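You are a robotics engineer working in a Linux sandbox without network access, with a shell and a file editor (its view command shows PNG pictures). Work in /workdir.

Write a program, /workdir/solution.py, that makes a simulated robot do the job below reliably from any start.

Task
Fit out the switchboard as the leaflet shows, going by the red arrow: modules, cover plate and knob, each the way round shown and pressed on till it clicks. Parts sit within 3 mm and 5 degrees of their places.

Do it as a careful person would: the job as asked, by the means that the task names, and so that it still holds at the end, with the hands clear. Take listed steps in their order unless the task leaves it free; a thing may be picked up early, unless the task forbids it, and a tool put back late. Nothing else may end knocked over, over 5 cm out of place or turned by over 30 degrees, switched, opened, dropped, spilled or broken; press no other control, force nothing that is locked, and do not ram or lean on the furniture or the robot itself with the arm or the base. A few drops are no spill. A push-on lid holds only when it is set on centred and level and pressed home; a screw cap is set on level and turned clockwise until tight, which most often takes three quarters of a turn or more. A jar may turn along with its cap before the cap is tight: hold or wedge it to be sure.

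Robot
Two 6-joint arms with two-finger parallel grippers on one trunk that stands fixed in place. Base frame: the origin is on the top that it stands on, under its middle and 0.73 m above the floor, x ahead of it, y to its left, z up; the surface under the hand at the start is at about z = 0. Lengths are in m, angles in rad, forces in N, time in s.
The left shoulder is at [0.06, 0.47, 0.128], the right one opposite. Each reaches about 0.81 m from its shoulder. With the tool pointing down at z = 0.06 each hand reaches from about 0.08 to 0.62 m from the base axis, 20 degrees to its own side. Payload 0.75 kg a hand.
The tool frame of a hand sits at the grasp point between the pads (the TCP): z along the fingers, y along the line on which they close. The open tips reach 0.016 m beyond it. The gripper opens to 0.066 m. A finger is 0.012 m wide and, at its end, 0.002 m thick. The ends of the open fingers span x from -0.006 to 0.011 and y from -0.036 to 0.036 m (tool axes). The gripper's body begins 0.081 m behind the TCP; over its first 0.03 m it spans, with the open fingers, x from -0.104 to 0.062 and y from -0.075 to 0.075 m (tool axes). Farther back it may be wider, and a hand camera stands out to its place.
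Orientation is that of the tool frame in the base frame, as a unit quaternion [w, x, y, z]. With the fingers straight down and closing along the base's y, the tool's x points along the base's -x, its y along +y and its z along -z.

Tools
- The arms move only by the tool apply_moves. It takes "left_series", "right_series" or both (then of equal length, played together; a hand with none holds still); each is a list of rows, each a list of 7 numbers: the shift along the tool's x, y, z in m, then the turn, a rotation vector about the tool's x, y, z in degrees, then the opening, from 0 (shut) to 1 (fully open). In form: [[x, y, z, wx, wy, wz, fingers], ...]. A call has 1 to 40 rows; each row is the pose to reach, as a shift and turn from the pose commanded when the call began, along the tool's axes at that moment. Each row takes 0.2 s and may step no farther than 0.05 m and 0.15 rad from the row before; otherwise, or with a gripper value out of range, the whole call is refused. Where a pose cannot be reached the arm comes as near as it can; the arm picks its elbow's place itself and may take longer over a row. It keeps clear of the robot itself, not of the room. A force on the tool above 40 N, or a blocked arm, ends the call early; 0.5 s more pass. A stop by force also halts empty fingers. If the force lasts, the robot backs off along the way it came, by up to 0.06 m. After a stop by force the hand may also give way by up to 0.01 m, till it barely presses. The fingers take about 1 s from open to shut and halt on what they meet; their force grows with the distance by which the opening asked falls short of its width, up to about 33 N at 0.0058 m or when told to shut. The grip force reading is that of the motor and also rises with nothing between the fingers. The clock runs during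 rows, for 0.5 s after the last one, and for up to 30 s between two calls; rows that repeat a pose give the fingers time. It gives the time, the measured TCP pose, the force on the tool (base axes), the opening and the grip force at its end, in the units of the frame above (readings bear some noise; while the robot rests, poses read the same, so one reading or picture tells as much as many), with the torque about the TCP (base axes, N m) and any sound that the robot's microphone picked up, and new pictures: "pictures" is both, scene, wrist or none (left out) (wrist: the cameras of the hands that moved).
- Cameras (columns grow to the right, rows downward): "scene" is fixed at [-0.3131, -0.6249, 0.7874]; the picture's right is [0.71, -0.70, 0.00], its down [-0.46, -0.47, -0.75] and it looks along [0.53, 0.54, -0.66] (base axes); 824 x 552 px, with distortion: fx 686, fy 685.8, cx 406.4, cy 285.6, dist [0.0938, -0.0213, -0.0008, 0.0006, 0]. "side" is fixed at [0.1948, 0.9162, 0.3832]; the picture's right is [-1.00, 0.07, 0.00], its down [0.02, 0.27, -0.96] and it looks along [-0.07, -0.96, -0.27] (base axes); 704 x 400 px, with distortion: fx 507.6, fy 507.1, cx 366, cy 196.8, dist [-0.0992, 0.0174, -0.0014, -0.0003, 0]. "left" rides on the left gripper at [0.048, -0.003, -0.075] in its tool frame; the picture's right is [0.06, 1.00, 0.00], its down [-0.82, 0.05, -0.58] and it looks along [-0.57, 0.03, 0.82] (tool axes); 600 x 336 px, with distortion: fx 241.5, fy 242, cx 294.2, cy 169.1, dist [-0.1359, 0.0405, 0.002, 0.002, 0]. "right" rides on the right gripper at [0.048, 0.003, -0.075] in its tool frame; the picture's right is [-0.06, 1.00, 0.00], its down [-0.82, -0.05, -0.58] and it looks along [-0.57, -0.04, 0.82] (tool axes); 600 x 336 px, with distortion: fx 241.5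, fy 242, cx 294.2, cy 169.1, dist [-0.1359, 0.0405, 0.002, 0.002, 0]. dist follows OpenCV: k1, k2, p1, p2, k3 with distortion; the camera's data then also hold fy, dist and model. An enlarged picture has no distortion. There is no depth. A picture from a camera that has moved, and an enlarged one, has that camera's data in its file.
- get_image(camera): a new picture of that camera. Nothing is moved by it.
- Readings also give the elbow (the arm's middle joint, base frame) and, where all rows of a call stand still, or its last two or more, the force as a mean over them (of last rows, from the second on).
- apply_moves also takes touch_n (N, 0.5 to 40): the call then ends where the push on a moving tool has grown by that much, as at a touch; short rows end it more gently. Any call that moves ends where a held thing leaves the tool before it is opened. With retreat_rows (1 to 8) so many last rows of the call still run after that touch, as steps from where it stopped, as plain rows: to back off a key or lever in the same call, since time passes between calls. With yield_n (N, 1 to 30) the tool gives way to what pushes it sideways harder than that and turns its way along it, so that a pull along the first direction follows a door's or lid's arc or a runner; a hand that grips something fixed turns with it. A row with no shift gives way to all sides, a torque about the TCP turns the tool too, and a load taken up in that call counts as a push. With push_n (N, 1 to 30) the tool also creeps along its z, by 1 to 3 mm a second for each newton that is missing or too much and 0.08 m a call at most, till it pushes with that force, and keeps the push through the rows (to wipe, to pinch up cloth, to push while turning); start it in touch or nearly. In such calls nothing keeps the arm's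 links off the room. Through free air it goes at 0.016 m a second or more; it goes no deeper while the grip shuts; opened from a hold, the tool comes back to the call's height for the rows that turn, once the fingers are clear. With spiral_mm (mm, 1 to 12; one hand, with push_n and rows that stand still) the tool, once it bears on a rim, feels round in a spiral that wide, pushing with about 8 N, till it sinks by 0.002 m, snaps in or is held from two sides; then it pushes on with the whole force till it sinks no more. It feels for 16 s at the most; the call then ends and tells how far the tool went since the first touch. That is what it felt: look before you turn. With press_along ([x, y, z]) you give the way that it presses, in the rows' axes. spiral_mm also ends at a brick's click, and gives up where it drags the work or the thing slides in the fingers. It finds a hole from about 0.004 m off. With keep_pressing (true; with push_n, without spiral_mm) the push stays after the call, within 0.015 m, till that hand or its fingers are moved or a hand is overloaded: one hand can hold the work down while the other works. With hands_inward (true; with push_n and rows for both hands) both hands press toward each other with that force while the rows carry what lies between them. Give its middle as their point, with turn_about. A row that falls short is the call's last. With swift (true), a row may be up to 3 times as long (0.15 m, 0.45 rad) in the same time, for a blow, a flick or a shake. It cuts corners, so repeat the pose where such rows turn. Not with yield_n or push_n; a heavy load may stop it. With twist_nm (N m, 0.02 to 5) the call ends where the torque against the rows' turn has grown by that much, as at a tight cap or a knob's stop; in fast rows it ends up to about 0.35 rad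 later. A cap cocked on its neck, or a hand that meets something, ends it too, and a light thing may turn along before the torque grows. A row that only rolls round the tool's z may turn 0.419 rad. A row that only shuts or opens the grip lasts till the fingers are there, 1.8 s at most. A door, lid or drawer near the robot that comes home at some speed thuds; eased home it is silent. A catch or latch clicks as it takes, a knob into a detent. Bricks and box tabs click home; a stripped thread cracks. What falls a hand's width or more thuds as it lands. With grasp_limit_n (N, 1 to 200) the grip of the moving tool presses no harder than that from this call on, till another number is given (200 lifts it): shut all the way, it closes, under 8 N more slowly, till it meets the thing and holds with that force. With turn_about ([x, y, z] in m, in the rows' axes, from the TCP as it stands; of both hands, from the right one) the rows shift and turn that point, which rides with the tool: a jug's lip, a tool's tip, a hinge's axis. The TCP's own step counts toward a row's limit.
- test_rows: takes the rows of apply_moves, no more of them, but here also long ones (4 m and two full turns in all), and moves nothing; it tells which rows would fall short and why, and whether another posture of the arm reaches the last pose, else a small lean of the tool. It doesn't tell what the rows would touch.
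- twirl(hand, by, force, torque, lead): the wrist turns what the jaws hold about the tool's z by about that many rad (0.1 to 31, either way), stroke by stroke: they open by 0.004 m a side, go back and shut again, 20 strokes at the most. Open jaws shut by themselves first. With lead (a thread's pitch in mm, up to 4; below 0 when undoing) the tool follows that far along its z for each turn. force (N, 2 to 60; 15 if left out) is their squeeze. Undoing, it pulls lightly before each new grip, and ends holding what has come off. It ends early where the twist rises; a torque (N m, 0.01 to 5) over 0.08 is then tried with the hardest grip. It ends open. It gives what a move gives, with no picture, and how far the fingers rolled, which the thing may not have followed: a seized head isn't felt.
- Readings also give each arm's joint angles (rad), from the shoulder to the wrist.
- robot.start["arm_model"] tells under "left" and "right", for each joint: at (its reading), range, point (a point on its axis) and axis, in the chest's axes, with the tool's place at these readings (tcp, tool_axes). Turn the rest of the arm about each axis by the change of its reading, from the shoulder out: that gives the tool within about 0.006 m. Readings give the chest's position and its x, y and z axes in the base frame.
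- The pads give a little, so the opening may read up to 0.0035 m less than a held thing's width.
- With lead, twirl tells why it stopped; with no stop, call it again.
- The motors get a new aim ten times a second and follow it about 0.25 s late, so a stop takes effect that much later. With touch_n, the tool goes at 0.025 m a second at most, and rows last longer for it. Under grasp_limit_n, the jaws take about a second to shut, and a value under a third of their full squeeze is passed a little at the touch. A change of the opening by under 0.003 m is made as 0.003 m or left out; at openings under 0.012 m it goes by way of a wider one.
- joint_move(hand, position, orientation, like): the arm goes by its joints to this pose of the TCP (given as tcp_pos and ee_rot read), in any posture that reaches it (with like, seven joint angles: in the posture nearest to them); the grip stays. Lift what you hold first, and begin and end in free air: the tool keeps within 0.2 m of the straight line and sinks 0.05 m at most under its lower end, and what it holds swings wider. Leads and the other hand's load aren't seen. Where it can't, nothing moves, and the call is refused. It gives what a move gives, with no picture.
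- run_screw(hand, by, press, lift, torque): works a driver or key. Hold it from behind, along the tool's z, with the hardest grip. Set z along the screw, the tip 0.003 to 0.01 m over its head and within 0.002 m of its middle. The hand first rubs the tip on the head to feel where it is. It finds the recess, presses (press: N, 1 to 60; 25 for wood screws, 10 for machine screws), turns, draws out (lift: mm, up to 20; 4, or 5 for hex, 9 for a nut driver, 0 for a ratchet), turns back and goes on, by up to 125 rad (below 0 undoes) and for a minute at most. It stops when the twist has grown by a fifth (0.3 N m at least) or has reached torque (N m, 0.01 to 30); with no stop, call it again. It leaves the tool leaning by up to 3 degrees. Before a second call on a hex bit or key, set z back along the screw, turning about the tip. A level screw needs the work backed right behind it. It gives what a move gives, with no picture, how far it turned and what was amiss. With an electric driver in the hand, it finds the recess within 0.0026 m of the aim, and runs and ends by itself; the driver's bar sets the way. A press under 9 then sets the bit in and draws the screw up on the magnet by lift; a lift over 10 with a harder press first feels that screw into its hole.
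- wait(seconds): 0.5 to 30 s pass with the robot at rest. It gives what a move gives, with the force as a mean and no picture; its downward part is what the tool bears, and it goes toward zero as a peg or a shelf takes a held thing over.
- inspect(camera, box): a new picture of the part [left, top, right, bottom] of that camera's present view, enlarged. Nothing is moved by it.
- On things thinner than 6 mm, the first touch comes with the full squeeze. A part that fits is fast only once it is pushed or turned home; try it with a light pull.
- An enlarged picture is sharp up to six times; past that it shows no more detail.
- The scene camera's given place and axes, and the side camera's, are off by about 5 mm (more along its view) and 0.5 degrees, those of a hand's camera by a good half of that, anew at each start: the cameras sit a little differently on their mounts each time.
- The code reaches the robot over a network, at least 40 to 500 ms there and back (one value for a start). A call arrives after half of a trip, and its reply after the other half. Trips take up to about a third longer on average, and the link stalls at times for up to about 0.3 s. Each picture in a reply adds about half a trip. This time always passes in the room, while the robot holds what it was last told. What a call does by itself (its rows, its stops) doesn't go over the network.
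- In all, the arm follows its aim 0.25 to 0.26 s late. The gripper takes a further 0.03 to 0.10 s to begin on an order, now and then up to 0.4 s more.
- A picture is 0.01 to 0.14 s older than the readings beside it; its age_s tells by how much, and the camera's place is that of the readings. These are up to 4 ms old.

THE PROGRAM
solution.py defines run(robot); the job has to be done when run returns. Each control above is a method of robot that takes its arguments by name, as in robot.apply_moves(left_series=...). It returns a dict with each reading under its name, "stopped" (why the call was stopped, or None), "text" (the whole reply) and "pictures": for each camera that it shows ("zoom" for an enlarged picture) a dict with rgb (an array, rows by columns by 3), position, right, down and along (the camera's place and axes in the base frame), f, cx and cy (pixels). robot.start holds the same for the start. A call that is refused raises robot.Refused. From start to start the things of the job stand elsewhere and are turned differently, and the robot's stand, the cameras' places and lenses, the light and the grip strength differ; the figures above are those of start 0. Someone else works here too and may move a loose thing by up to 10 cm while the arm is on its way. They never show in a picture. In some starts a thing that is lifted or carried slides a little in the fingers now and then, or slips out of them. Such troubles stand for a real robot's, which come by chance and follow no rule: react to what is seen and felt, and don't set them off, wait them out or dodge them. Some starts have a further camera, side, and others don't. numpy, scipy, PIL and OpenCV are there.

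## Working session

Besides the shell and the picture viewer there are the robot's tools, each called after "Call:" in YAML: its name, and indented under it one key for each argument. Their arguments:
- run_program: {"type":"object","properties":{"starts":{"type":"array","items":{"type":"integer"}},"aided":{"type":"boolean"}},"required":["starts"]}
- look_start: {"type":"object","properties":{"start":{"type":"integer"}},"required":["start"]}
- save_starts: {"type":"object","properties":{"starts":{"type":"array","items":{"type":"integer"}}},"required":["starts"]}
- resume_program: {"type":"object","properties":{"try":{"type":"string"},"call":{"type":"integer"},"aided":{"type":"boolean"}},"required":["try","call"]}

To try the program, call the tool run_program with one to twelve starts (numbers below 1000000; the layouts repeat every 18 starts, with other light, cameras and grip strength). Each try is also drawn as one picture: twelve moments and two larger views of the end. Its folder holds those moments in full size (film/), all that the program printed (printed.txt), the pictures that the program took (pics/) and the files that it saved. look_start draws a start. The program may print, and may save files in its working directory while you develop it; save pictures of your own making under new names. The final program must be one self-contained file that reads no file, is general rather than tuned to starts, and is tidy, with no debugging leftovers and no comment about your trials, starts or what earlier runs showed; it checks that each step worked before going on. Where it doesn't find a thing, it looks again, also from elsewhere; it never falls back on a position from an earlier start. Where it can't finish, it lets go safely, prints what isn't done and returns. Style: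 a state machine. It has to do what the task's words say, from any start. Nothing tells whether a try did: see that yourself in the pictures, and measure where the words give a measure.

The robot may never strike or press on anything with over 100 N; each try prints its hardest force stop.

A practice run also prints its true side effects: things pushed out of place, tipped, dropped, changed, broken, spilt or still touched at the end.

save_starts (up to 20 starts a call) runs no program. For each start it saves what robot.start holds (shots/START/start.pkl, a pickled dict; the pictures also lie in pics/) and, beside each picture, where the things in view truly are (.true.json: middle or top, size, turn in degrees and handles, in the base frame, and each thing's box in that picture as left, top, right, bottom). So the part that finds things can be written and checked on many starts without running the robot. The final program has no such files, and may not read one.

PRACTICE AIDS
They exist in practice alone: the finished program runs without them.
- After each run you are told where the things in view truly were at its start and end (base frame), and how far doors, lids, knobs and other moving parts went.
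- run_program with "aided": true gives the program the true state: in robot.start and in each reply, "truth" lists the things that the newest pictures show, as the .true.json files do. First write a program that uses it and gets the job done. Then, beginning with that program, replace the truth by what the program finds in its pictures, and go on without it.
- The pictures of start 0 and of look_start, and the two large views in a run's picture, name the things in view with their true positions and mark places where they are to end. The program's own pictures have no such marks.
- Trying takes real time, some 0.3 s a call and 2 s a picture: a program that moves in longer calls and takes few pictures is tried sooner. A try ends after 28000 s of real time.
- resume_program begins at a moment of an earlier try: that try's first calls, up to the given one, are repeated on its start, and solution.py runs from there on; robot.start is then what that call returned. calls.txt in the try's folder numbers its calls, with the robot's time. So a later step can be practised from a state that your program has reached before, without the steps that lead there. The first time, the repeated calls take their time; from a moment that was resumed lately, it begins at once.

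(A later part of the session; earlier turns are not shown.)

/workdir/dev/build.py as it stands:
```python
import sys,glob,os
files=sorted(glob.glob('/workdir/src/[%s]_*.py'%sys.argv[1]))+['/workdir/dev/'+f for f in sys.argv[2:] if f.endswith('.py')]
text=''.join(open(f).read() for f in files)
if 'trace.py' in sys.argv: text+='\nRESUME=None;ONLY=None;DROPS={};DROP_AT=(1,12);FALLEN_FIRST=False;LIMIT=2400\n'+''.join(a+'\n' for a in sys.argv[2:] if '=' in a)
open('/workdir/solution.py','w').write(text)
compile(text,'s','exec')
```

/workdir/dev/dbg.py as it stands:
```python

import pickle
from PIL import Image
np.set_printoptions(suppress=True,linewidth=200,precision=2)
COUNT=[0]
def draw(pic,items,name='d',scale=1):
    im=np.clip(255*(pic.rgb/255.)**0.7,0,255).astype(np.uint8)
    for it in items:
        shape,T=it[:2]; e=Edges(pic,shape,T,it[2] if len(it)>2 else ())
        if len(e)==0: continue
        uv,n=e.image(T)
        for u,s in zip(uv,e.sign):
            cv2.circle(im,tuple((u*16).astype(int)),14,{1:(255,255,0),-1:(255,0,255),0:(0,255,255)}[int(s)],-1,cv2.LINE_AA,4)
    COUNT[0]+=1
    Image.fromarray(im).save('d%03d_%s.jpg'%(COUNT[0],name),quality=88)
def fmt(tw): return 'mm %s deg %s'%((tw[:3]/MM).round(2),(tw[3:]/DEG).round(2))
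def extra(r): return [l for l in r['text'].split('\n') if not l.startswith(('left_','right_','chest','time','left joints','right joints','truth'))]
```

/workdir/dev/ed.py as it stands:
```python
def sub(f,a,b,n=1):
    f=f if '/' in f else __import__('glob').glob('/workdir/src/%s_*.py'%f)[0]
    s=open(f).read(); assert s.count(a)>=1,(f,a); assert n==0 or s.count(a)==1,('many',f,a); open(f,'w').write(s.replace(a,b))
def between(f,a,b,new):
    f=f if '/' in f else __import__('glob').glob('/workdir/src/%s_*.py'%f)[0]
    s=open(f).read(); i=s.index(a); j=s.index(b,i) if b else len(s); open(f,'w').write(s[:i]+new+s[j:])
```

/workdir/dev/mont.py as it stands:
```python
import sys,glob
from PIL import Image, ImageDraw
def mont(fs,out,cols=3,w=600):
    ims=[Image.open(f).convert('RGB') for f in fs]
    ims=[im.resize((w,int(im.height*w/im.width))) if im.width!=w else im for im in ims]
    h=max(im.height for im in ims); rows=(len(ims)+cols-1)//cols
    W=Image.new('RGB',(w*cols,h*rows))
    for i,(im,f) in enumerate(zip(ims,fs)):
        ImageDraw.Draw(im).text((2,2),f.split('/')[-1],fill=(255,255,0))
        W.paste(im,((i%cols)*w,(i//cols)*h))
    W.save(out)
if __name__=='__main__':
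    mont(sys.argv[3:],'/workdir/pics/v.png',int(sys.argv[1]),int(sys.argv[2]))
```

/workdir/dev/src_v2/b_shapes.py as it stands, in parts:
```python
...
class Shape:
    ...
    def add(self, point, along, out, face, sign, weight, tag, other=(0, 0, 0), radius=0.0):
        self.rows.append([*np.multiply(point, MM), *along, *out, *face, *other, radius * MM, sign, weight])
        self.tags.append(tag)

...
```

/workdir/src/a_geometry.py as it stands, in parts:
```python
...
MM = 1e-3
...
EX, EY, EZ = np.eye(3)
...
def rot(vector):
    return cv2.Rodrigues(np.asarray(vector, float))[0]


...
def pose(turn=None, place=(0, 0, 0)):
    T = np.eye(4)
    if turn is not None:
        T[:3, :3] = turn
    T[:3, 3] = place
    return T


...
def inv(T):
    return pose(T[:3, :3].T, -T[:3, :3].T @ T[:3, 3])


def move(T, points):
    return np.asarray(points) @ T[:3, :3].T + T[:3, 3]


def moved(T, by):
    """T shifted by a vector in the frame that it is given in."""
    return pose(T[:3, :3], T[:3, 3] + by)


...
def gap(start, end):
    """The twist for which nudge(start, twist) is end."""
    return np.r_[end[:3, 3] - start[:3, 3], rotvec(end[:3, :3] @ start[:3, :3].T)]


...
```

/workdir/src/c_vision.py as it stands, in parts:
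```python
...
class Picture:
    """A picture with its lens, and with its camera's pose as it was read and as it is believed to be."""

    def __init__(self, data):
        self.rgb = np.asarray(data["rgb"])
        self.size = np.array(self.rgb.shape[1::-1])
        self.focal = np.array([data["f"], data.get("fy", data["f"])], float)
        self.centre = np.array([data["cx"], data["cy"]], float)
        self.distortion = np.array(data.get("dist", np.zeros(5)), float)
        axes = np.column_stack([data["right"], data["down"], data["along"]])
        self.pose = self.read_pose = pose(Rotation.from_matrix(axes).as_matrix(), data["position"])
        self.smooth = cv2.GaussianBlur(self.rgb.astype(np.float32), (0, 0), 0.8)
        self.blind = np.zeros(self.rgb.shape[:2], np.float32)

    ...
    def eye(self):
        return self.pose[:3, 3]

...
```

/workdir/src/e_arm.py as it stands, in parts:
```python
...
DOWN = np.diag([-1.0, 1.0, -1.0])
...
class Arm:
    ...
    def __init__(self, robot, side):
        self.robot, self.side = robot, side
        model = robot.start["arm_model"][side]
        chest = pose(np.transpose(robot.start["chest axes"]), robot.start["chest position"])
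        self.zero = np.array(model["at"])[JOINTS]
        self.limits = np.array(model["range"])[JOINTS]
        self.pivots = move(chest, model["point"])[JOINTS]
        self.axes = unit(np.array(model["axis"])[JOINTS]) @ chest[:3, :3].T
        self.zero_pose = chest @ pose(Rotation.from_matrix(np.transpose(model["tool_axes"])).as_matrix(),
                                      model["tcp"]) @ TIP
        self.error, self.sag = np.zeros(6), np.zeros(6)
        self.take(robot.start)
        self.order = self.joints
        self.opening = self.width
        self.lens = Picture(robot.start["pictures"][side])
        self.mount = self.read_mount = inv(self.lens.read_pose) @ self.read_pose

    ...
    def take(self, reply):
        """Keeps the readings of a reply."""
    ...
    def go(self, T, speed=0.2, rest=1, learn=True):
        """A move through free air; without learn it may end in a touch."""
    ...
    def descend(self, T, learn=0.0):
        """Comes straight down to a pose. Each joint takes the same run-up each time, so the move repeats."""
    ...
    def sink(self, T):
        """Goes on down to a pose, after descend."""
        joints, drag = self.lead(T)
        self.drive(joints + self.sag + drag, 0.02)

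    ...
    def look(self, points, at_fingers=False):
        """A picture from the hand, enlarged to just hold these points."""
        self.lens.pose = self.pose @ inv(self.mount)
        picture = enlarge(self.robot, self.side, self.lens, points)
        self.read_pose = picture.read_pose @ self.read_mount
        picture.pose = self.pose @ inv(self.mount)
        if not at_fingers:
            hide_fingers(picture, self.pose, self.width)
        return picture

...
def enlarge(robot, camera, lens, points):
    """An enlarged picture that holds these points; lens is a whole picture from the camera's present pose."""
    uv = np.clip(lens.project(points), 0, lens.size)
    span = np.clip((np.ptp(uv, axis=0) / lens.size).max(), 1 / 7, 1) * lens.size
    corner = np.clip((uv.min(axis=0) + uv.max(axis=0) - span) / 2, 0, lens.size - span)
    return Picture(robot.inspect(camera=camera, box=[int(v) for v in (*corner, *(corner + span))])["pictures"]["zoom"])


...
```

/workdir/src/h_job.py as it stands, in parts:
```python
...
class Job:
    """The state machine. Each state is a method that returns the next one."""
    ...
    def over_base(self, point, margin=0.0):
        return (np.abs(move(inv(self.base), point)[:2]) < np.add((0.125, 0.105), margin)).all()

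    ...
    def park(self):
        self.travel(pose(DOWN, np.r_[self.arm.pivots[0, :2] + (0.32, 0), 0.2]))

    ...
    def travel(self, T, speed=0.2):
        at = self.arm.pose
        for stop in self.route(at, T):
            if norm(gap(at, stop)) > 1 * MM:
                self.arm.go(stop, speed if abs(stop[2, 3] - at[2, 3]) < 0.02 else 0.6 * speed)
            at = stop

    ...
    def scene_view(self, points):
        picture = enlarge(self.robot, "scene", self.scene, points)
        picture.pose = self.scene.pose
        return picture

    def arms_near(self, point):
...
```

```bash
cd /workdir; sed -n '/^approach plate/,$p' runs/019_start6/trace.txt | cut -c1-150; echo; sed -n '/^insert plate/,$p' runs/019_start13/trace.txt | grep -v '^   push' | cut -c1-150 | head -150
```

```text
approach plate call 97 t 109
   plan right 0.0s seat w26/40 z[0.02 -0.0 -1.0] x[-0.0 -1.0 0.0]
   search 24 plate [269.0 -241.0 4.0] p1 n1 0s 0.98 [266.6 -231.8 27.9] y-91 t3 | 0.83 [266.6 -229.7 27.9] y89 t2
grasp plate call 104 t 116
   plan right 0.4s seat w26/40 z[0.0 0.0 -1.0] x[-0.0 -1.0 0.0]
   settle [1.3 -0.2 0.5] [0.0 1.0 3.0]
   see 25 plate q0.97 v0.44 [-1.9 -7.0 -3.8] [-1.1 0.1 -0.5]
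   settle [0.8 -0.3 0.0] [0.0 0.0 3.0]
   see 26 plate q0.96 v0.43 [0.4 -0.6 0.2] [-0.1 -0.1 -0.3]
   settle [0.9 -0.4 0.5] [1.0 0.0 3.0]
   grip 0.0 26.1
   see 27 plate q0.90 v0.31 [-1.3 -2.2 0.6] [2.7 -0.8 -0.1]
insert plate call 116 t 127
   see 28 plate q0.81 v0.31 [-1.3 0.0 -0.2] [-0.4 0.1 -0.0]
   see 29 assembly q0.90 v0.25 [0.2 0.1 1.4] [-0.0 0.2 -0.0]
   descend 1.0 [0.3 1.0 7.1] [-0.3 0.2 -0.3] F[-0.0 1.0 2.0]
   see 30 plate q0.79 v0.31 [-1.1 -0.9 -0.0] [0.0 0.1 -0.0]
   see 31 assembly q0.87 v0.19 [0.1 0.1 0.3] [-0.0 0.1 -0.2]
   descend 0.6 [0.9 0.1 3.1] [0.5 -0.3 0.1] F[0.0 0.0 2.0]
   descend 0.6 [-0.3 -0.4 3.9] [-0.2 -0.1 0.2] F[0.0 1.0 2.0]
   descend 0 [1.4 -0.2 -5.5] [-0.1 0.1 -0.2] F[-0.0 -1.0 1.0]
   see 32 plate q0.86 v0.32 [-1.4 -1.6 -0.1] [0.3 0.3 0.1]
   grip 30.8 31.1
press plate call 143 t 159
   see 33 assembly q0.90 v0.34 [-1.2 1.0 -0.4] [0.4 -0.3 0.0]
   off [-1.3 -2.2 0.0][-0.3 0.3 0.5]
   see 34 assembly q0.92 v0.32 [1.3 -0.6 0.8] [-0.3 0.1 0.1]
   grip 0.0 0.0
   descend 0.8 [1.4 0.1 1.6]
   push 2 [1.2 -1.0 0.1] [1.0 2.0 11.0]
   push 7 [1.2 -1.0 0.0] [-0.0 -2.0 12.0]
   push 12 [1.3 -1.0 -0.0] [-2.0 -6.0 15.0]
   push 16 [1.3 -1.1 -0.1] [-0.0 -1.0 19.0]
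   push 20 [1.3 -1.0 -0.2] [-1.0 -2.0 23.0]
   push 24 [1.4 -1.1 -0.3] [-1.0 -3.0 26.0]
   push 27 [1.5 -1.1 -0.3] [-1.0 1.0 30.0]
   push 30 [1.5 -1.1 -0.2] [-1.0 1.0 33.0]
   push 0 [1.2 -0.9 0.1] [-0.0 -1.0 5.0]
   see 35 assembly q0.92 v0.32 [-0.9 0.8 -0.7] [0.2 -0.2 -0.1]
   off [-1.0 -1.3 -0.4][-0.6 -0.1 0.1]
   see 36 assembly q0.91 v0.31 [1.0 -0.7 0.9] [-0.3 0.2 0.1]
   grip 0.0 0.0
   descend 0.8 [1.7 -0.6 0.3]
   push 2 [1.6 -0.6 0.5] [1.0 2.0 10.0]
   push 7 [1.8 -0.6 0.4] [1.0 1.0 13.0]
   push 12 [1.8 -0.6 0.4] [-1.0 -2.0 16.0]
   push 16 [1.8 -0.6 0.3] [0.0 2.0 21.0]
   push 20 [1.9 -0.6 0.2] [-0.0 1.0 23.0]
   push 24 [1.9 -0.8 0.1] [-1.0 -2.0 26.0]
   push 27 [2.0 -0.7 0.1] [-1.0 2.0 31.0]
   push 30 [2.0 -0.7 0.1] [-1.0 2.0 33.0]
   push 0 [1.6 -0.6 0.5] [-1.0 -4.0 4.0]
   see 37 assembly q0.93 v0.32 [-0.8 1.3 -0.2] [0.3 -0.2 -0.1]
   off None
the plate is not in its seat
lose plate call 196 t 215

insert plate call 196 t 336
   see 35 plate q0.83 v0.32 [0.2 1.4 -0.1] [-0.3 -0.1 -0.1]
   see 36 assembly q0.86 v0.25 [-0.0 -0.4 -0.1] [-0.1 0.2 0.2]
   descend 1.0 [2.5 1.5 3.8] [0.0 -0.1 0.1] F[1.0 1.0 2.0]
   see 37 plate q0.85 v0.32 [0.4 1.2 -0.1] [-0.2 0.2 0.2]
   see 38 assembly q0.82 v0.20 [0.2 -0.3 -0.1] [-0.3 -0.1 -0.0]
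   descend 0.6 [-2.6 -0.3 6.4] [0.1 0.2 -0.3] F[1.0 0.0 1.0]
   descend 0.6 [-0.0 0.0 4.8] [-0.1 0.0 -0.1] F[0.0 1.0 2.0]
   descend 0 [-0.8 -0.1 -3.4] [-0.1 0.0 0.2] F[0.0 1.0 2.0]
   see 39 plate q0.88 v0.32 [0.4 -0.9 0.2] [0.2 -0.0 -0.1]
   grip 30.8 31.2
press plate call 223 t 365
   see 40 assembly q0.91 v0.33 [-0.4 1.1 0.9] [0.2 -0.3 -0.1]
   off [-0.3 -0.4 1.6][0.4 0.1 -0.1]
   see 41 assembly q0.90 v0.30 [0.3 -0.7 -0.7] [0.1 0.1 -0.0]
   grip 0.0 0.0
   descend 0.8 [0.4 0.8 0.6]
   ! ['heard: snap']
   see 42 assembly q0.91 v0.33 [-0.5 0.6 0.3] [-0.1 -0.0 0.0]
   off [0.0 -0.2 0.4][0.3 0.1 -0.1]
approach knob call 250 t 389
   plan right 0.1s seat w26/40 z[-0.0 -0.0 -1.0] x[0.0 -1.0 0.0]
   search 43 knob [114.0 -244.0 5.0] p1 n1 0s 0.93 [114.0 -241.2 18.5] y-90 t1
grasp knob call 255 t 393
   plan right 0.4s seat w26/40 z[0.0 0.0 -1.0] x[0.0 -1.0 0.0]
   settle [-0.0 -1.3 -0.5] [-1.0 -5.0 0.0]
   see 44 knob q0.94 v1.00 [0.2 -0.2 -0.4] [-0.4 0.0 0.0]
   settle [0.7 0.3 -0.0] [-1.0 -1.0 2.0]
   see 45 knob q0.92 v1.00 [0.1 -0.3 0.1] [-0.2 0.0 -0.3]
   settle [0.4 0.8 0.1] [-0.0 2.0 2.0]
   grip 0.0 25.6
   see 46 knob q0.98 v0.72 [0.5 -0.9 0.4] [-1.4 0.2 0.4]
insert knob call 267 t 401
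   see 47 knob q0.86 v0.72 [0.4 0.8 0.0] [-0.2 0.1 -0.1]
   see 48 assembly q0.69 v0.46 [0.4 -0.6 0.4] [0.2 0.2 0.0]
   descend 1.0 [0.3 0.1 9.0] [0.2 0.1 -0.3] F[0.0 -0.0 2.0]
   see 49 knob q0.89 v0.72 [0.6 0.8 -0.1] [-0.3 0.0 0.1]
   see 50 assembly q0.70 v0.44 [0.2 -0.2 -0.0] [-0.0 0.0 -0.0]
   descend 0.6 [-1.1 0.6 3.4] [-0.0 -0.1 0.4] F[0.0 1.0 3.0]
   descend 0.6 [-0.2 0.3 3.4] [0.2 0.3 0.0] F[0.0 0.0 3.0]
   descend 0 [-2.2 -0.5 -0.4] [0.1 0.3 0.0] F[0.0 1.0 11.0]
   sink [-3.5 -0.3 -1.1] [0.2 0.7 0.2] F[1.0 3.0 12.0]
   see 51 knob q0.59 v0.74 [0.5 -0.8 4.6] [-3.9 -0.2 2.2]
   descend 0.5 [-0.1 -0.5 8.9] [0.0 0.3 -0.0] F[1.0 1.0 3.0]
   see 52 knob q0.66 v0.74 [0.1 1.9 -1.9] [-2.7 0.4 1.1]
   see 53 assembly q0.72 v0.42 [0.0 0.1 -0.0] [0.1 -0.1 -0.2]
   descend 0.6 [-1.0 0.1 5.1] [-0.1 0.1 -0.3] F[-0.0 0.0 3.0]
   descend 0.6 [-0.6 0.1 3.7] [-0.0 -0.1 0.2] F[0.0 1.0 2.0]
   descend 0.6 [-0.5 -0.3 4.1] [-0.0 -0.1 0.0] F[0.0 1.0 3.0]
   descend 0 [0.8 -0.4 -2.9] [0.2 0.0 -0.1] F[0.0 -1.0 3.0]
   sink [1.3 -0.6 -6.4] [0.2 0.0 -0.1] F[-1.0 1.0 2.0]
   grip 33.8 33.6
press knob call 319 t 459
   see 54 assembly q0.73 v0.70 [-0.2 0.2 0.2] [0.1 0.1 0.2]
   off [-0.0 0.1 0.7][-0.3 0.2 -2.0]
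   grip 0.0 0.0
   descend 0.8 [-0.8 -1.8 1.9]
   ! ['heard: snap']
   see 55 assembly q0.72 v0.69 [-0.3 0.3 0.1] [0.0 0.0 0.0]
   off [-0.0 -0.0 -0.4][-0.4 0.2 -1.8]
finish  call 337 t 475
stop  call 339 t 478
```

```bash
cd /workdir; sed -n '/^insert knob/,$p' runs/019_start9/trace.txt | grep -v '^   push' | cut -c1-150; python3 dev/mont.py 3 600 runs/019_start13/d04[579]_* runs/019_start13/d05[0125]_* runs/019_start13/d040* $(ls runs/019_start13/pics/*.png | tail -1)
```

```text
insert knob call 201 t 233
   see 44 knob q0.95 v0.83 [-0.3 0.1 -0.5] [0.2 0.3 0.0]
   see 45 assembly q0.73 v0.45 [-1.0 -0.4 0.5] [0.1 0.3 -0.6]
   descend 1.0 [0.5 -0.3 6.6] [-0.2 0.1 -0.3] F[1.0 1.0 3.0]
   see 46 knob q0.92 v0.83 [-0.8 0.3 -0.5] [0.2 0.1 0.1]
   see 47 assembly q0.75 v0.44 [-0.2 -0.1 -0.1] [0.4 -0.2 0.1]
   descend 0.6 [-1.1 -0.7 3.4] [0.2 -0.1 0.5] F[0.0 2.0 2.0]
   descend 0.6 [-0.2 -0.4 3.9] [0.1 0.2 -0.1] F[1.0 1.0 3.0]
   descend 0 [-0.2 0.7 -3.9] [-0.1 -0.1 0.0] F[0.0 1.0 3.0]
   sink [-0.4 0.9 -6.9] [-0.1 -0.1 0.0] F[0.0 1.0 3.0]
   grip 33.8 33.9
press knob call 228 t 272
   see 48 assembly q0.68 v0.69 [1.8 -0.0 0.3] [0.3 0.5 -0.0]
   off [0.5 0.6 1.0][-1.6 -0.2 0.7]
   grip 0.0 0.0
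   descend 0.8 [0.1 0.7 3.1]
   ! ['heard: snap']
   see 49 assembly q0.69 v0.69 [0.4 0.2 0.2] [-0.1 -0.2 -0.0]
   off [0.2 0.7 -0.4][-1.6 -0.1 0.8]
finish  call 249 t 294
stop  call 251 t 297
```

View /workdir/pics/v.png

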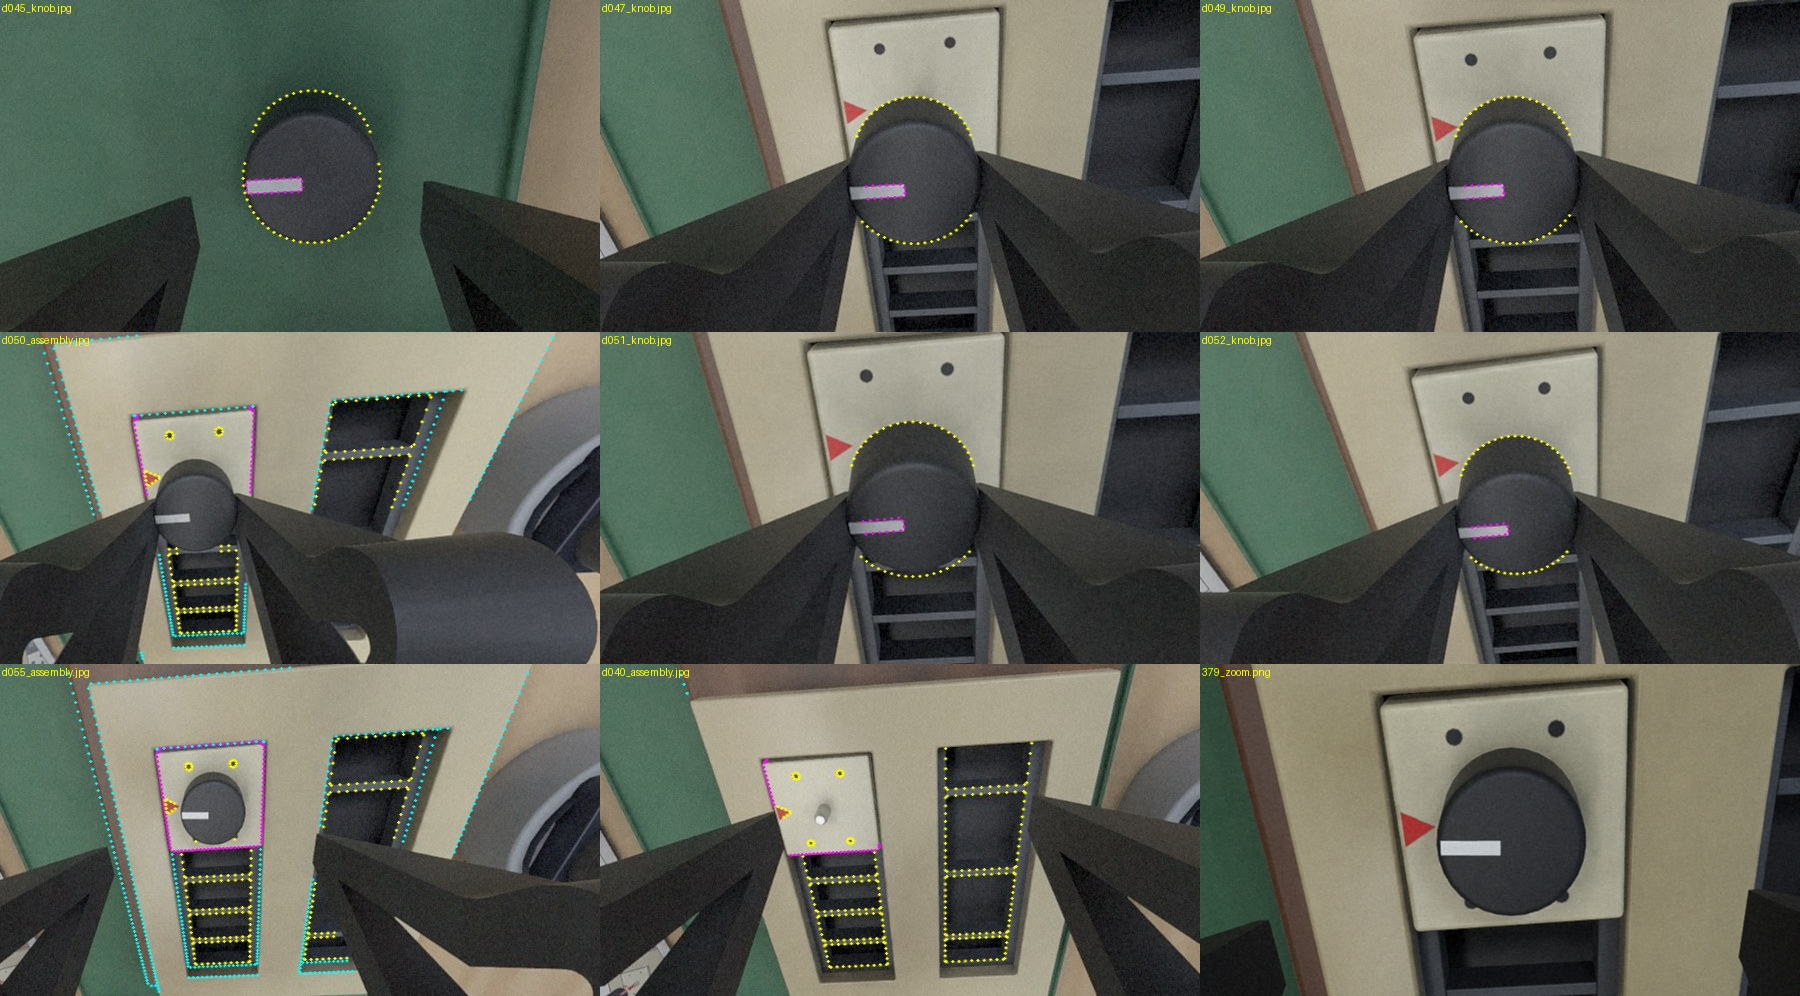

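```bash
cd /workdir; for r in 019_start13 019_start6 019_start9 018_start0 018_start4; do echo $r; grep -A1 '^   descend 1.0' runs/$r/trace.txt | grep see | cut -c1-80|head -5; done; sed -n 276,292p runs/019_start13/calls.txt | cut -c1-200
```

```text
019_start13
   see 20 regulator q0.84 v0.83 [0.5 -0.1 -0.2] [-0.1 0.0 -0.0]
   see 37 plate q0.85 v0.32 [0.4 1.2 -0.1] [-0.2 0.2 0.2]
   see 49 knob q0.89 v0.72 [0.6 0.8 -0.1] [-0.3 0.0 0.1]
019_start6
   see 20 regulator q0.80 v0.83 [-0.6 0.1 -0.1] [-0.0 -0.1 -0.0]
   see 30 plate q0.79 v0.31 [-1.1 -0.9 -0.0] [0.0 0.1 -0.0]
019_start9
   see 21 regulator q0.85 v0.83 [1.1 -0.6 -0.4] [0.4 -0.1 -0.1]
   see 34 plate q0.87 v0.33 [1.4 -0.9 -0.0] [0.1 0.1 -0.1]
   see 46 knob q0.92 v0.83 [-0.8 0.3 -0.5] [0.2 0.1 0.1]
018_start0
   see 30 switch q0.92 v0.80 [0.3 -0.6 -0.3] [0.0 0.2 0.1]
   see 63 switch q0.89 v0.75 [0.6 -0.2 5.5] [-0.2 5.0 -0.1]
   see 71 switch q0.92 v0.79 [-0.2 -0.5 0.2] [0.4 0.1 0.0]
018_start4
   see 55 switch q0.78 v0.80 [-0.7 -0.2 0.2] [3.1 -1.0 0.3]
276 431.1 s apply_moves
277 431.3 s inspect
278 431.6 s inspect
279 433.2 s apply_moves
280 434.2 s apply_moves
281 436.1 s apply_moves
282 438.3 s apply_moves
283 439.8 s apply_moves
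284 440.7 s apply_moves
285 442.6 s apply_moves
286 444.5 s apply_moves
287 446.0 s apply_moves
288 446.9 s apply_moves
289 448.8 s apply_moves
290 450.9 s apply_moves
291 452.1 s apply_moves
292 454.0 s apply_moves
```

```bash
cd /workdir; cat > dev/t_off.py <<'EOF'

def run(robot):
    job=Job(robot)
    for arm in job.arms:
        job.arm=arm
        m0=arm.read_mount; print(arm.side)
        def show(tag):
            r=robot.inspect(camera=arm.side,box=[200,100,400,212]); p=Picture(r['pictures']['zoom'])
            print(tag,fmt(gap(np.eye(4),inv(m0)@inv(p.read_pose)@arm.read_pose)),[k for k in r if k!='pictures'][:4] if tag=='first' else '')
        show('first')
        arm.take(robot.wait(seconds=1)); show('wait')
        job.park(); show('park')
        arm.take(robot.wait(seconds=1)); show('wait')
        for d in ((0.03,0,0),(0,0.03,0),(0,0,-0.05),(0,0,-0.01)):
            arm.go(moved(arm.pose,np.array(d)),0.05); show('go')
            a=arm.read_pose; arm.take(robot.wait(seconds=1)); show(' wait %s'%(gap(a,arm.read_pose)[:3]/MM).round(2))
EOF
python3 dev/build.py a-h dbg.py t_off.py
```

```text
(no output)
```

Call:
run_program:
  starts: [13]
  aided: true

```text
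start 13: the program ran to its end; ended at 45 s after 46 calls; force stops 0; side effects: none; picture: runs/020_start13/film.png
truly, at the start (base frame, m): switchboard base middle [0.184, 0.005, 0.032], turned -90.0 degrees; white switch module middle [0.314, 0.185, 0.021], turned -90.0 degrees; white switch module middle [0.314, 0.245, 0.021], turned -90.0 degrees; white switch module middle [0.229, 0.185, 0.021], turned -90.0 degrees; white switch module middle [0.229, 0.245, 0.021], turned -90.0 degrees; red indicator module middle [0.314, 0.305, 0.021], turned -90.0 degrees; grey blank module middle [0.229, 0.305, 0.019], turned -90.0 degrees; white socket module middle [0.139, 0.26, 0.019], turned -90.0 degrees; black charger module middle [0.109, -0.18, 0.019], turned -90.0 degrees; cream regulator module middle [0.139, 0.18, 0.025], turned -90.0 degrees; gold cover plate middle [0.264, -0.245, 0.021], turned -90.0 degrees; black regulator knob middle [0.109, -0.265, 0.012], turned -90.0 degrees
truly, at the end (base frame, m): switchboard base middle [0.184, 0.005, 0.032], turned -90.0 degrees; white switch module middle [0.314, 0.185, 0.021], turned -90.0 degrees; white switch module middle [0.314, 0.245, 0.021], turned -90.0 degrees; white switch module middle [0.229, 0.185, 0.021], turned -90.0 degrees; white switch module middle [0.229, 0.245, 0.021], turned -90.0 degrees; red indicator module middle [0.314, 0.305, 0.021], turned -90.0 degrees; grey blank module middle [0.229, 0.305, 0.019], turned -90.0 degrees; white socket module middle [0.139, 0.26, 0.019], turned -90.0 degrees; black charger module middle [0.109, -0.18, 0.019], turned -90.0 degrees; cream regulator module middle [0.139, 0.18, 0.025], turned -90.0 degrees; gold cover plate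 middle [0.264, -0.245, 0.021], turned -90.0 degrees; black regulator knob middle [0.109, -0.265, 0.012], turned -90.0 degrees; switchboard leaflet middle [0.483, -0.026, 0.133], turned -89.0 degrees
left
first mm [ 0. -0.  0.] deg [-0.  0.  0.] ['stopped', 'text', '2.87 times; it has an f, cx and cy of its own', 'truth']
wait mm [ 0.   -0.17 -0.11] deg [ 0.02  0.   -0.01] 
park mm [ 0.02 -0.16 -0.69] deg [ 0.04 -0.06  0.12] 
wait mm [ 0.13 -0.08 -0.51] deg [0.04 0.04 0.02] 
go mm [ 0.11  0.1  -0.12] deg [0.08 0.   0.04] 
 wait [ 0.23 -0.1   0.19] mm [ 0.03  0.12 -0.09] deg [ 0.07 -0.08  0.03] 
go mm [ 0.4   0.05 -0.1 ] deg [0.09 0.03 0.02] 
 wait [0.23 0.1  0.19] mm [ 0.43  0.15 -0.16] deg [ 0.08 -0.04  0.04] 
go mm [ 0.27  0.09 -0.15] deg [-0.    0.    0.03] 
 wait [ 0.17 -0.43 -0.99] mm [ 0.12  0.21 -0.25] deg [-0.    0.01  0.07] 
go mm [-0.05  0.33 -0.34] deg [-0.02  0.02  0.06] 
 wait [-0.33 -0.64 -0.99] mm [0.17 0.26 0.05] deg [-0.02  0.01 -0.  ] 
right
first mm [ 0.15 -0.17 -0.33] deg [-0.04  0.09  0.05] ['stopped', 'text', '2.87 times; it has an f, cx and cy of its own', 'truth']
wait mm [0.02 0.02 0.08] deg [-0.04 -0.02 -0.06] 
park mm [ 0.04 -0.24 -0.04] deg [-0.03 -0.    0.03] 
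wait mm [-0.   -0.14 -0.06] deg [-0.02 -0.03  0.01] 
go mm [ 0.14 -0.08  0.22] deg [-0.04  0.07  0.04] 
 wait [0.2 0.  0.2] mm [ 0.08 -0.07  0.24] deg [-0.05  0.09  0.04] 
go mm [-0.11 -0.07 -0.02] deg [-0.    0.13  0.01] 
 wait [0.2 0.  0.2] mm [-0.07 -0.07 -0.  ] deg [-0.01  0.15  0.02] 
go mm [0.18 0.06 0.03] deg [-0.03  0.06  0.03] 
 wait [-0.1  0.  -0.6] mm [0.09 0.07 0.19] deg [-0.04  0.01  0.02] 
go mm [-0.02 -0.02  0.33] deg [-0.04  0.06  0.02] 
 wait [-0.1  0.  -0.4] mm [-0.1  -0.11  0.39] deg [-0.05  0.01  0.02]
```

```bash
cd /workdir; cat > dev/t_off.py <<'EOF'

import time
def run(robot):
    job=Job(robot)
    for arm in job.arms:
        job.arm=arm; s=np.sign(arm.pivots[0,1]); print(arm.side)
        def pic():
            r=robot.inspect(camera=arm.side,box=[230,150,400,245]); p=Picture(r['pictures']['zoom'])
            return (gap(arm.read_pose,p.read_pose@arm.read_mount)[:3]/MM).round(1)
        for yaw in (0,np.pi):
            T=pose(rot(EZ*(yaw+np.pi/2))@DOWN,(0.22,-0.04,0.12))
            job.travel(moved(T,0.02*EZ))
            for k in range(3):
                arm.descend(T,1 if k==0 else 0.6); g=(gap(T,arm.pose)[:3]/MM).round(1)
                a=pic(); b=pic(); time.sleep(1); c=pic(); time.sleep(3); d=pic(); print(g,a,b,c,d)
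        job.park()
EOF
python3 dev/build.py a-h dbg.py t_off.py
```

```text
(no output)
```

Call:
run_program:
  starts: [13]
  aided: true

```text
start 13: the program ran to its end; ended at 174 s after 108 calls; force stops 0; side effects: none; picture: runs/021_start13/film.png
truly, at the start (base frame, m): switchboard base middle [0.184, 0.005, 0.032], turned -90.0 degrees; white switch module middle [0.314, 0.185, 0.021], turned -90.0 degrees; white switch module middle [0.314, 0.245, 0.021], turned -90.0 degrees; white switch module middle [0.229, 0.185, 0.021], turned -90.0 degrees; white switch module middle [0.229, 0.245, 0.021], turned -90.0 degrees; red indicator module middle [0.314, 0.305, 0.021], turned -90.0 degrees; grey blank module middle [0.229, 0.305, 0.019], turned -90.0 degrees; white socket module middle [0.139, 0.26, 0.019], turned -90.0 degrees; black charger module middle [0.109, -0.18, 0.019], turned -90.0 degrees; cream regulator module middle [0.139, 0.18, 0.025], turned -90.0 degrees; gold cover plate middle [0.264, -0.245, 0.021], turned -90.0 degrees; black regulator knob middle [0.109, -0.265, 0.012], turned -90.0 degrees
truly, at the end (base frame, m): switchboard base middle [0.184, 0.005, 0.032], turned -90.0 degrees; white switch module middle [0.314, 0.185, 0.021], turned -90.0 degrees; white switch module middle [0.314, 0.245, 0.021], turned -90.0 degrees; white switch module middle [0.229, 0.185, 0.021], turned -90.0 degrees; white switch module middle [0.229, 0.245, 0.021], turned -90.0 degrees; red indicator module middle [0.314, 0.305, 0.021], turned -90.0 degrees; grey blank module middle [0.229, 0.305, 0.019], turned -90.0 degrees; white socket module middle [0.139, 0.26, 0.019], turned -90.0 degrees; black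 charger module middle [0.109, -0.18, 0.019], turned -90.0 degrees; cream regulator module middle [0.139, 0.18, 0.025], turned -90.0 degrees; gold cover plate middle [0.264, -0.245, 0.021], turned -90.0 degrees; black regulator knob middle [0.109, -0.265, 0.012], turned -90.0 degrees
left
[-0.4  0.5 -4.3] [ 0.1 -0.7 -0.3] [ 0.1 -0.7 -0.3] [ 0.1 -0.7 -0.1] [ 0.2 -0.3  0.4]
[ 0.1 -0.5  0.1] [ 0.2 -0.6 -0.2] [ 0.2 -0.5 -0.1] [ 0.2 -0.5  0.1] [ 0.3 -0.3  0.3]
[-0.1 -0.2 -0.5] [ 0.2 -0.4 -0.5] [ 0.2 -0.4 -0.4] [ 0.2 -0.3 -0.2] [ 0.  -0.   0.3]
[ 0.3  0.6 -3.3] [ 0.8  0.3 -0.2] [ 0.9  0.3 -0.1] [0.9 0.3 0.1] [0.6 0.1 0.7]
[-0.3  0.4  0.4] [ 0.6 -0.  -0.2] [ 0.6 -0.  -0.2] [0.6 0.  0. ] [0.2 0.  0.7]
[-0.2  0.  -0.1] [ 0.6 -0.3 -0.4] [ 0.6 -0.3 -0.4] [ 0.7 -0.3 -0.2] [0.6 0.  0.5]
right
[ 0.1 -0.5 -3.3] [ 0.5  0.7 -0.3] [ 0.5  0.7 -0.3] [ 0.5  0.5 -0.6] [ 0.3  0.5 -1.4]
[ 0.7 -1.3  0.7] [ 0.1  0.8 -0. ] [ 0.1  0.8 -0.1] [ 0.1  0.7 -0.5] [ 0.2  0.5 -1.1]
[-0.6 -0.   0.8] [ 0.4  0.7 -0.1] [ 0.4  0.7 -0.2] [ 0.4  0.6 -0.6] [ 0.2  0.5 -1.3]
[-1.1 -0.9  0.5] [-0.6  0.4  0. ] [-0.6  0.3 -0.1] [-0.6  0.2 -0.3] [-0.9  0.  -1.2]
[ 1.2 -0.8  0.1] [-1.   0.5  0.2] [-1.1  0.5  0.2] [-1.1  0.3 -0.2] [-1.3 -0.  -0.7]
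[-2.   1.4  1.3] [-0.6  0.6  0.1] [-0.6  0.5  0.1] [-0.7  0.4 -0.2] [-0.7 -0.1 -1. ]
```

```bash
cd /workdir/dev; cat > e4.py <<'EOF'
from ed import *
sub('e',"self.mount = self.read_mount = inv(self.lens.read_pose) @ self.read_pose","self.mount = inv(self.lens.pose) @ self.read_pose")
sub('e','''        self.read_pose = picture.read_pose @ self.read_mount
        picture.pose = self.pose @ inv(self.mount)
''','')
sub('e','''    return Picture(robot.inspect(camera=camera, box=[int(v) for v in (*corner, *(corner + span))])["pictures"]["zoom"])
''','''    reply = robot.inspect(camera=camera, box=[int(v) for v in (*corner, *(corner + span))])
    picture = Picture(reply["pictures"]["zoom"])
    picture.pose = lens.pose
    return picture
''')
sub('c','self.pose = self.read_pose = pose(','self.pose = pose(')
sub('c','''"""A picture with its lens, and with its camera's pose as it was read and as it is believed to be."""''','''"""A picture with its lens and its camera's pose."""''')
sub('h','''        picture = enlarge(self.robot, "scene", self.scene, points)
        picture.pose = self.scene.pose
        return picture
''','''        return enlarge(self.robot, "scene", self.scene, points)
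''')
sub('h',"return (np.abs(move(inv(self.base), point)[:2]) < np.add((0.125, 0.105), margin)).all()","return bool((np.abs(move(inv(self.base), point)[:2]) < np.add((0.125, 0.105), margin)).all())")
EOF
python3 e4.py; rm e4.py; cd ..; cat > dev/t_off.py <<'EOF'

def run(robot):
    job=Job(robot)
    for arm in job.arms:
        job.arm=arm; s=np.sign(arm.pivots[0,1])
        for yaw in (0,np.pi):
            T=pose(rot(EZ*(yaw+np.pi/2))@DOWN,(0.22,-0.04,0.12))
            job.travel(moved(T,0.02*EZ)); A=[];B=[]
            for k in range(9):
                arm.descend(T,1 if k==0 else 0.5 if k==1 else 0); g=gap(T,arm.pose)[:3]/MM; A.append(g)
                U=moved(T,-0.006*EZ); arm.sink(U); B.append(gap(U,arm.pose)[:3]/MM-g)
            A=np.array(A);B=np.array(B)
            print(arm.side,yaw>0,'first',A[0].round(1),A[1].round(1),'rest',A[2:].mean(0).round(1),'+-',A[2:].std(0).round(2),'sink',B.mean(0).round(1),'+-',B.std(0).round(2))
        job.park()
EOF
python3 dev/build.py a-h dbg.py t_off.py
```

```text
(no output)
```

Call:
run_program:
  starts: [13,6,14]
  aided: true

```text
start 13: the program ran to its end; ended at 299 s after 192 calls; force stops 0; side effects: none; picture: runs/022_start13/film.png
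truly, at the start (base frame, m): switchboard base middle [0.184, 0.005, 0.032], turned -90.0 degrees; white switch module middle [0.314, 0.185, 0.021], turned -90.0 degrees; white switch module middle [0.314, 0.245, 0.021], turned -90.0 degrees; white switch module middle [0.229, 0.185, 0.021], turned -90.0 degrees; white switch module middle [0.229, 0.245, 0.021], turned -90.0 degrees; red indicator module middle [0.314, 0.305, 0.021], turned -90.0 degrees; grey blank module middle [0.229, 0.305, 0.019], turned -90.0 degrees; white socket module middle [0.139, 0.26, 0.019], turned -90.0 degrees; black charger module middle [0.109, -0.18, 0.019], turned -90.0 degrees; cream regulator module middle [0.139, 0.18, 0.025], turned -90.0 degrees; gold cover plate middle [0.264, -0.245, 0.021], turned -90.0 degrees; black regulator knob middle [0.109, -0.265, 0.012], turned -90.0 degrees
truly, at the end (base frame, m): switchboard base middle [0.184, 0.005, 0.032], turned -90.0 degrees; white switch module middle [0.314, 0.185, 0.021], turned -90.0 degrees; white switch module middle [0.314, 0.245, 0.021], turned -90.0 degrees; white switch module middle [0.229, 0.185, 0.021], turned -90.0 degrees; white switch module middle [0.229, 0.245, 0.021], turned -90.0 degrees; red indicator module middle [0.314, 0.305, 0.021], turned -90.0 degrees; grey blank module middle [0.229, 0.305, 0.019], turned -90.0 degrees; white socket module middle [0.139, 0.26, 0.019], turned -90.0 degrees; black charger module middle [0.109, -0.18, 0.019], turned -90.0 degrees; cream regulator module middle [0.139, 0.18, 0.025], turned -90.0 degrees; gold cover plate middle [0.264, -0.245, 0.021], turned -90.0 degrees; black regulator knob middle [0.109, -0.265, 0.012], turned -90.0 degrees
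left False first [-1.5  0.2 -4.8] [ 1.1 -0.1  1.4] rest [0.4 0.3 0.1] +- [0.53 0.28 0.85] sink [0.1 0.1 0.3] +- [0.47 0.62 2.21]
left True first [ 0.3 -0.5  2.3] [-1.9  0.6  0.6] rest [-0.   0.8 -0.9] +- [0.81 0.53 1.16] sink [ 0.   0.4 -0.4] +- [0.53 0.29 1.56]
right False first [ 0.6 -0.1 -1.6] [ 0.2 -0.6 -0.9] rest [-0.4  0.7 -0.5] +- [0.55 0.64 0.56] sink [ 0. -0. -0.] +- [0.26 0.63 0.63]
right True first [-2.1  0.1  2.4] [ 0.5 -0.1 -0.7] rest [ 1.  1. -0.] +- [0.49 0.56 0.52] sink [ 0.1 -0.2 -0.9] +- [0.53 0.93 1.23]

start 6: the program ran to its end; ended at 298 s after 192 calls; force stops 0; side effects: none; picture: runs/022_start6/film.png
truly, at the start (base frame, m): switchboard base middle [0.184, 0.005, 0.032], turned -90.0 degrees; white switch module middle [0.314, 0.185, 0.021], turned -90.0 degrees; white switch module middle [0.314, 0.245, 0.021], turned -90.0 degrees; white switch module middle [0.229, 0.185, 0.021], turned -90.0 degrees; white switch module middle [0.229, 0.245, 0.021], turned -90.0 degrees; red indicator module middle [0.314, 0.305, 0.021], turned -90.0 degrees; grey blank module middle [0.229, 0.305, 0.019], turned -90.0 degrees; white socket module middle [0.139, 0.26, 0.019], turned -90.0 degrees; black charger module middle [0.109, -0.18, 0.019], turned -90.0 degrees; cream regulator module middle [0.139, 0.18, 0.025], turned -90.0 degrees; gold cover plate middle [0.264, -0.245, 0.021], turned -90.0 degrees; black regulator knob middle [-0.053, -0.207, 0.008], turned 56.0 degrees
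truly, at the end (base frame, m): switchboard base middle [0.184, 0.005, 0.032], turned -90.0 degrees; white switch module middle [0.314, 0.185, 0.021], turned -90.0 degrees; white switch module middle [0.314, 0.245, 0.021], turned -90.0 degrees; white switch module middle [0.229, 0.185, 0.021], turned -90.0 degrees; white switch module middle [0.229, 0.245, 0.021], turned -90.0 degrees; red indicator module middle [0.314, 0.305, 0.021], turned -90.0 degrees; grey blank module middle [0.229, 0.305, 0.019], turned -90.0 degrees; white socket module middle [0.139, 0.26, 0.019], turned -90.0 degrees; black charger module middle [0.109, -0.18, 0.019], turned -90.0 degrees; cream regulator module middle [0.139, 0.18, 0.025], turned -90.0 degrees; gold cover plate middle [0.264, -0.245, 0.021], turned -90.0 degrees; black regulator knob middle [-0.053, -0.207, 0.008], turned 56.0 degrees
left False first [-0.3  0.7 -4.3] [ 0.6 -0.3  0.1] rest [-0.3 -0.3  1. ] +- [0.35 0.32 0.61] sink [-0.1  0.2 -0.1] +- [0.21 0.37 1.56]
left True first [0.1 0.  0.5] [-0.5  0.2 -0.4] rest [0.4 0.4 1.4] +- [0.59 0.32 0.82] sink [-0.   0.2  0.6] +- [0.25 0.52 1.99]
right False first [ 1.1 -1.1 -1.5] [ 0.1  0.1 -0.2] rest [0.2 0.6 0.6] +- [0.26 0.29 0.25] sink [0.  0.4 0.4] +- [0.2  0.66 0.87]
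right True first [-0.2  1.1  3. ] [-0.2  1.1 -0.4] rest [-0.2 -0.1 -0.7] +- [0.32 0.2  0.26] sink [-0.1 -0.1 -0.5] +- [0.22 0.38 1.45]

start 14: the program ran to its end; ended at 305 s after 192 calls; force stops 0; side effects: none; picture: runs/022_start14/film.png
truly, at the start (base frame, m): switchboard base middle [0.184, 0.005, 0.032], turned -90.0 degrees; white switch module middle [0.314, 0.185, 0.021], turned -90.0 degrees; white switch module middle [0.314, 0.245, 0.021], turned -90.0 degrees; white switch module middle [0.229, 0.185, 0.021], turned -90.0 degrees; white switch module middle [0.229, 0.245, 0.021], turned -90.0 degrees; red indicator module middle [0.314, 0.305, 0.021], turned -90.0 degrees; grey blank module middle [0.229, 0.305, 0.019], turned -90.0 degrees; white socket module middle [0.139, 0.26, 0.019], turned -90.0 degrees; black charger module middle [0.109, -0.18, 0.019], turned -90.0 degrees; cream regulator module middle [0.004, 0.181, 0.021], turned -148.0 degrees; gold cover plate middle [0.264, -0.245, 0.021], turned -90.0 degrees; black regulator knob middle [0.015, -0.313, 0.008], turned 146.0 degrees
truly, at the end (base frame, m): switchboard base middle [0.184, 0.005, 0.032], turned -90.0 degrees; white switch module middle [0.314, 0.185, 0.021], turned -90.0 degrees; white switch module middle [0.314, 0.245, 0.021], turned -90.0 degrees; white switch module middle [0.229, 0.185, 0.021], turned -90.0 degrees; white switch module middle [0.229, 0.245, 0.021], turned -90.0 degrees; red indicator module middle [0.314, 0.305, 0.021], turned -90.0 degrees; grey blank module middle [0.229, 0.305, 0.019], turned -90.0 degrees; white socket module middle [0.139, 0.26, 0.019], turned -90.0 degrees; black charger module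 middle [0.109, -0.18, 0.019], turned -90.0 degrees; cream regulator module middle [0.004, 0.181, 0.021], turned -148.0 degrees; gold cover plate middle [0.264, -0.245, 0.021], turned -90.0 degrees; black regulator knob middle [0.015, -0.313, 0.008], turned 146.0 degrees
left False first [-0.   0.3 -6.1] [ 0.  -0.3  0.4] rest [-0.4 -0.1  0.4] +- [0.48 0.35 0.62] sink [-0.1  0.   1.4] +- [0.25 0.56 2.2 ]
left True first [-0.3  0.4 -1.4] [-0.1  0.2 -0.4] rest [-0.2  0.1  0.3] +- [0.41 0.24 0.32] sink [0.1 0.1 0.9] +- [0.24 0.49 1.2 ]
right False first [ 0.2 -0.7 -1.1] [-0.6 -0.9 -0.9] rest [0.7 0.4 0.1] +- [0.35 0.19 0.2 ] sink [-0.   0.1 -0.2] +- [0.24 0.47 0.54]
right True first [0.1 2.3 1.5] [-0.3  0.4 -0.6] rest [ 0.1  0.2 -0.7] +- [0.39 0.25 0.27] sink [-0.2 -0.5 -0.2] +- [0.21 0.7  0.99]
```

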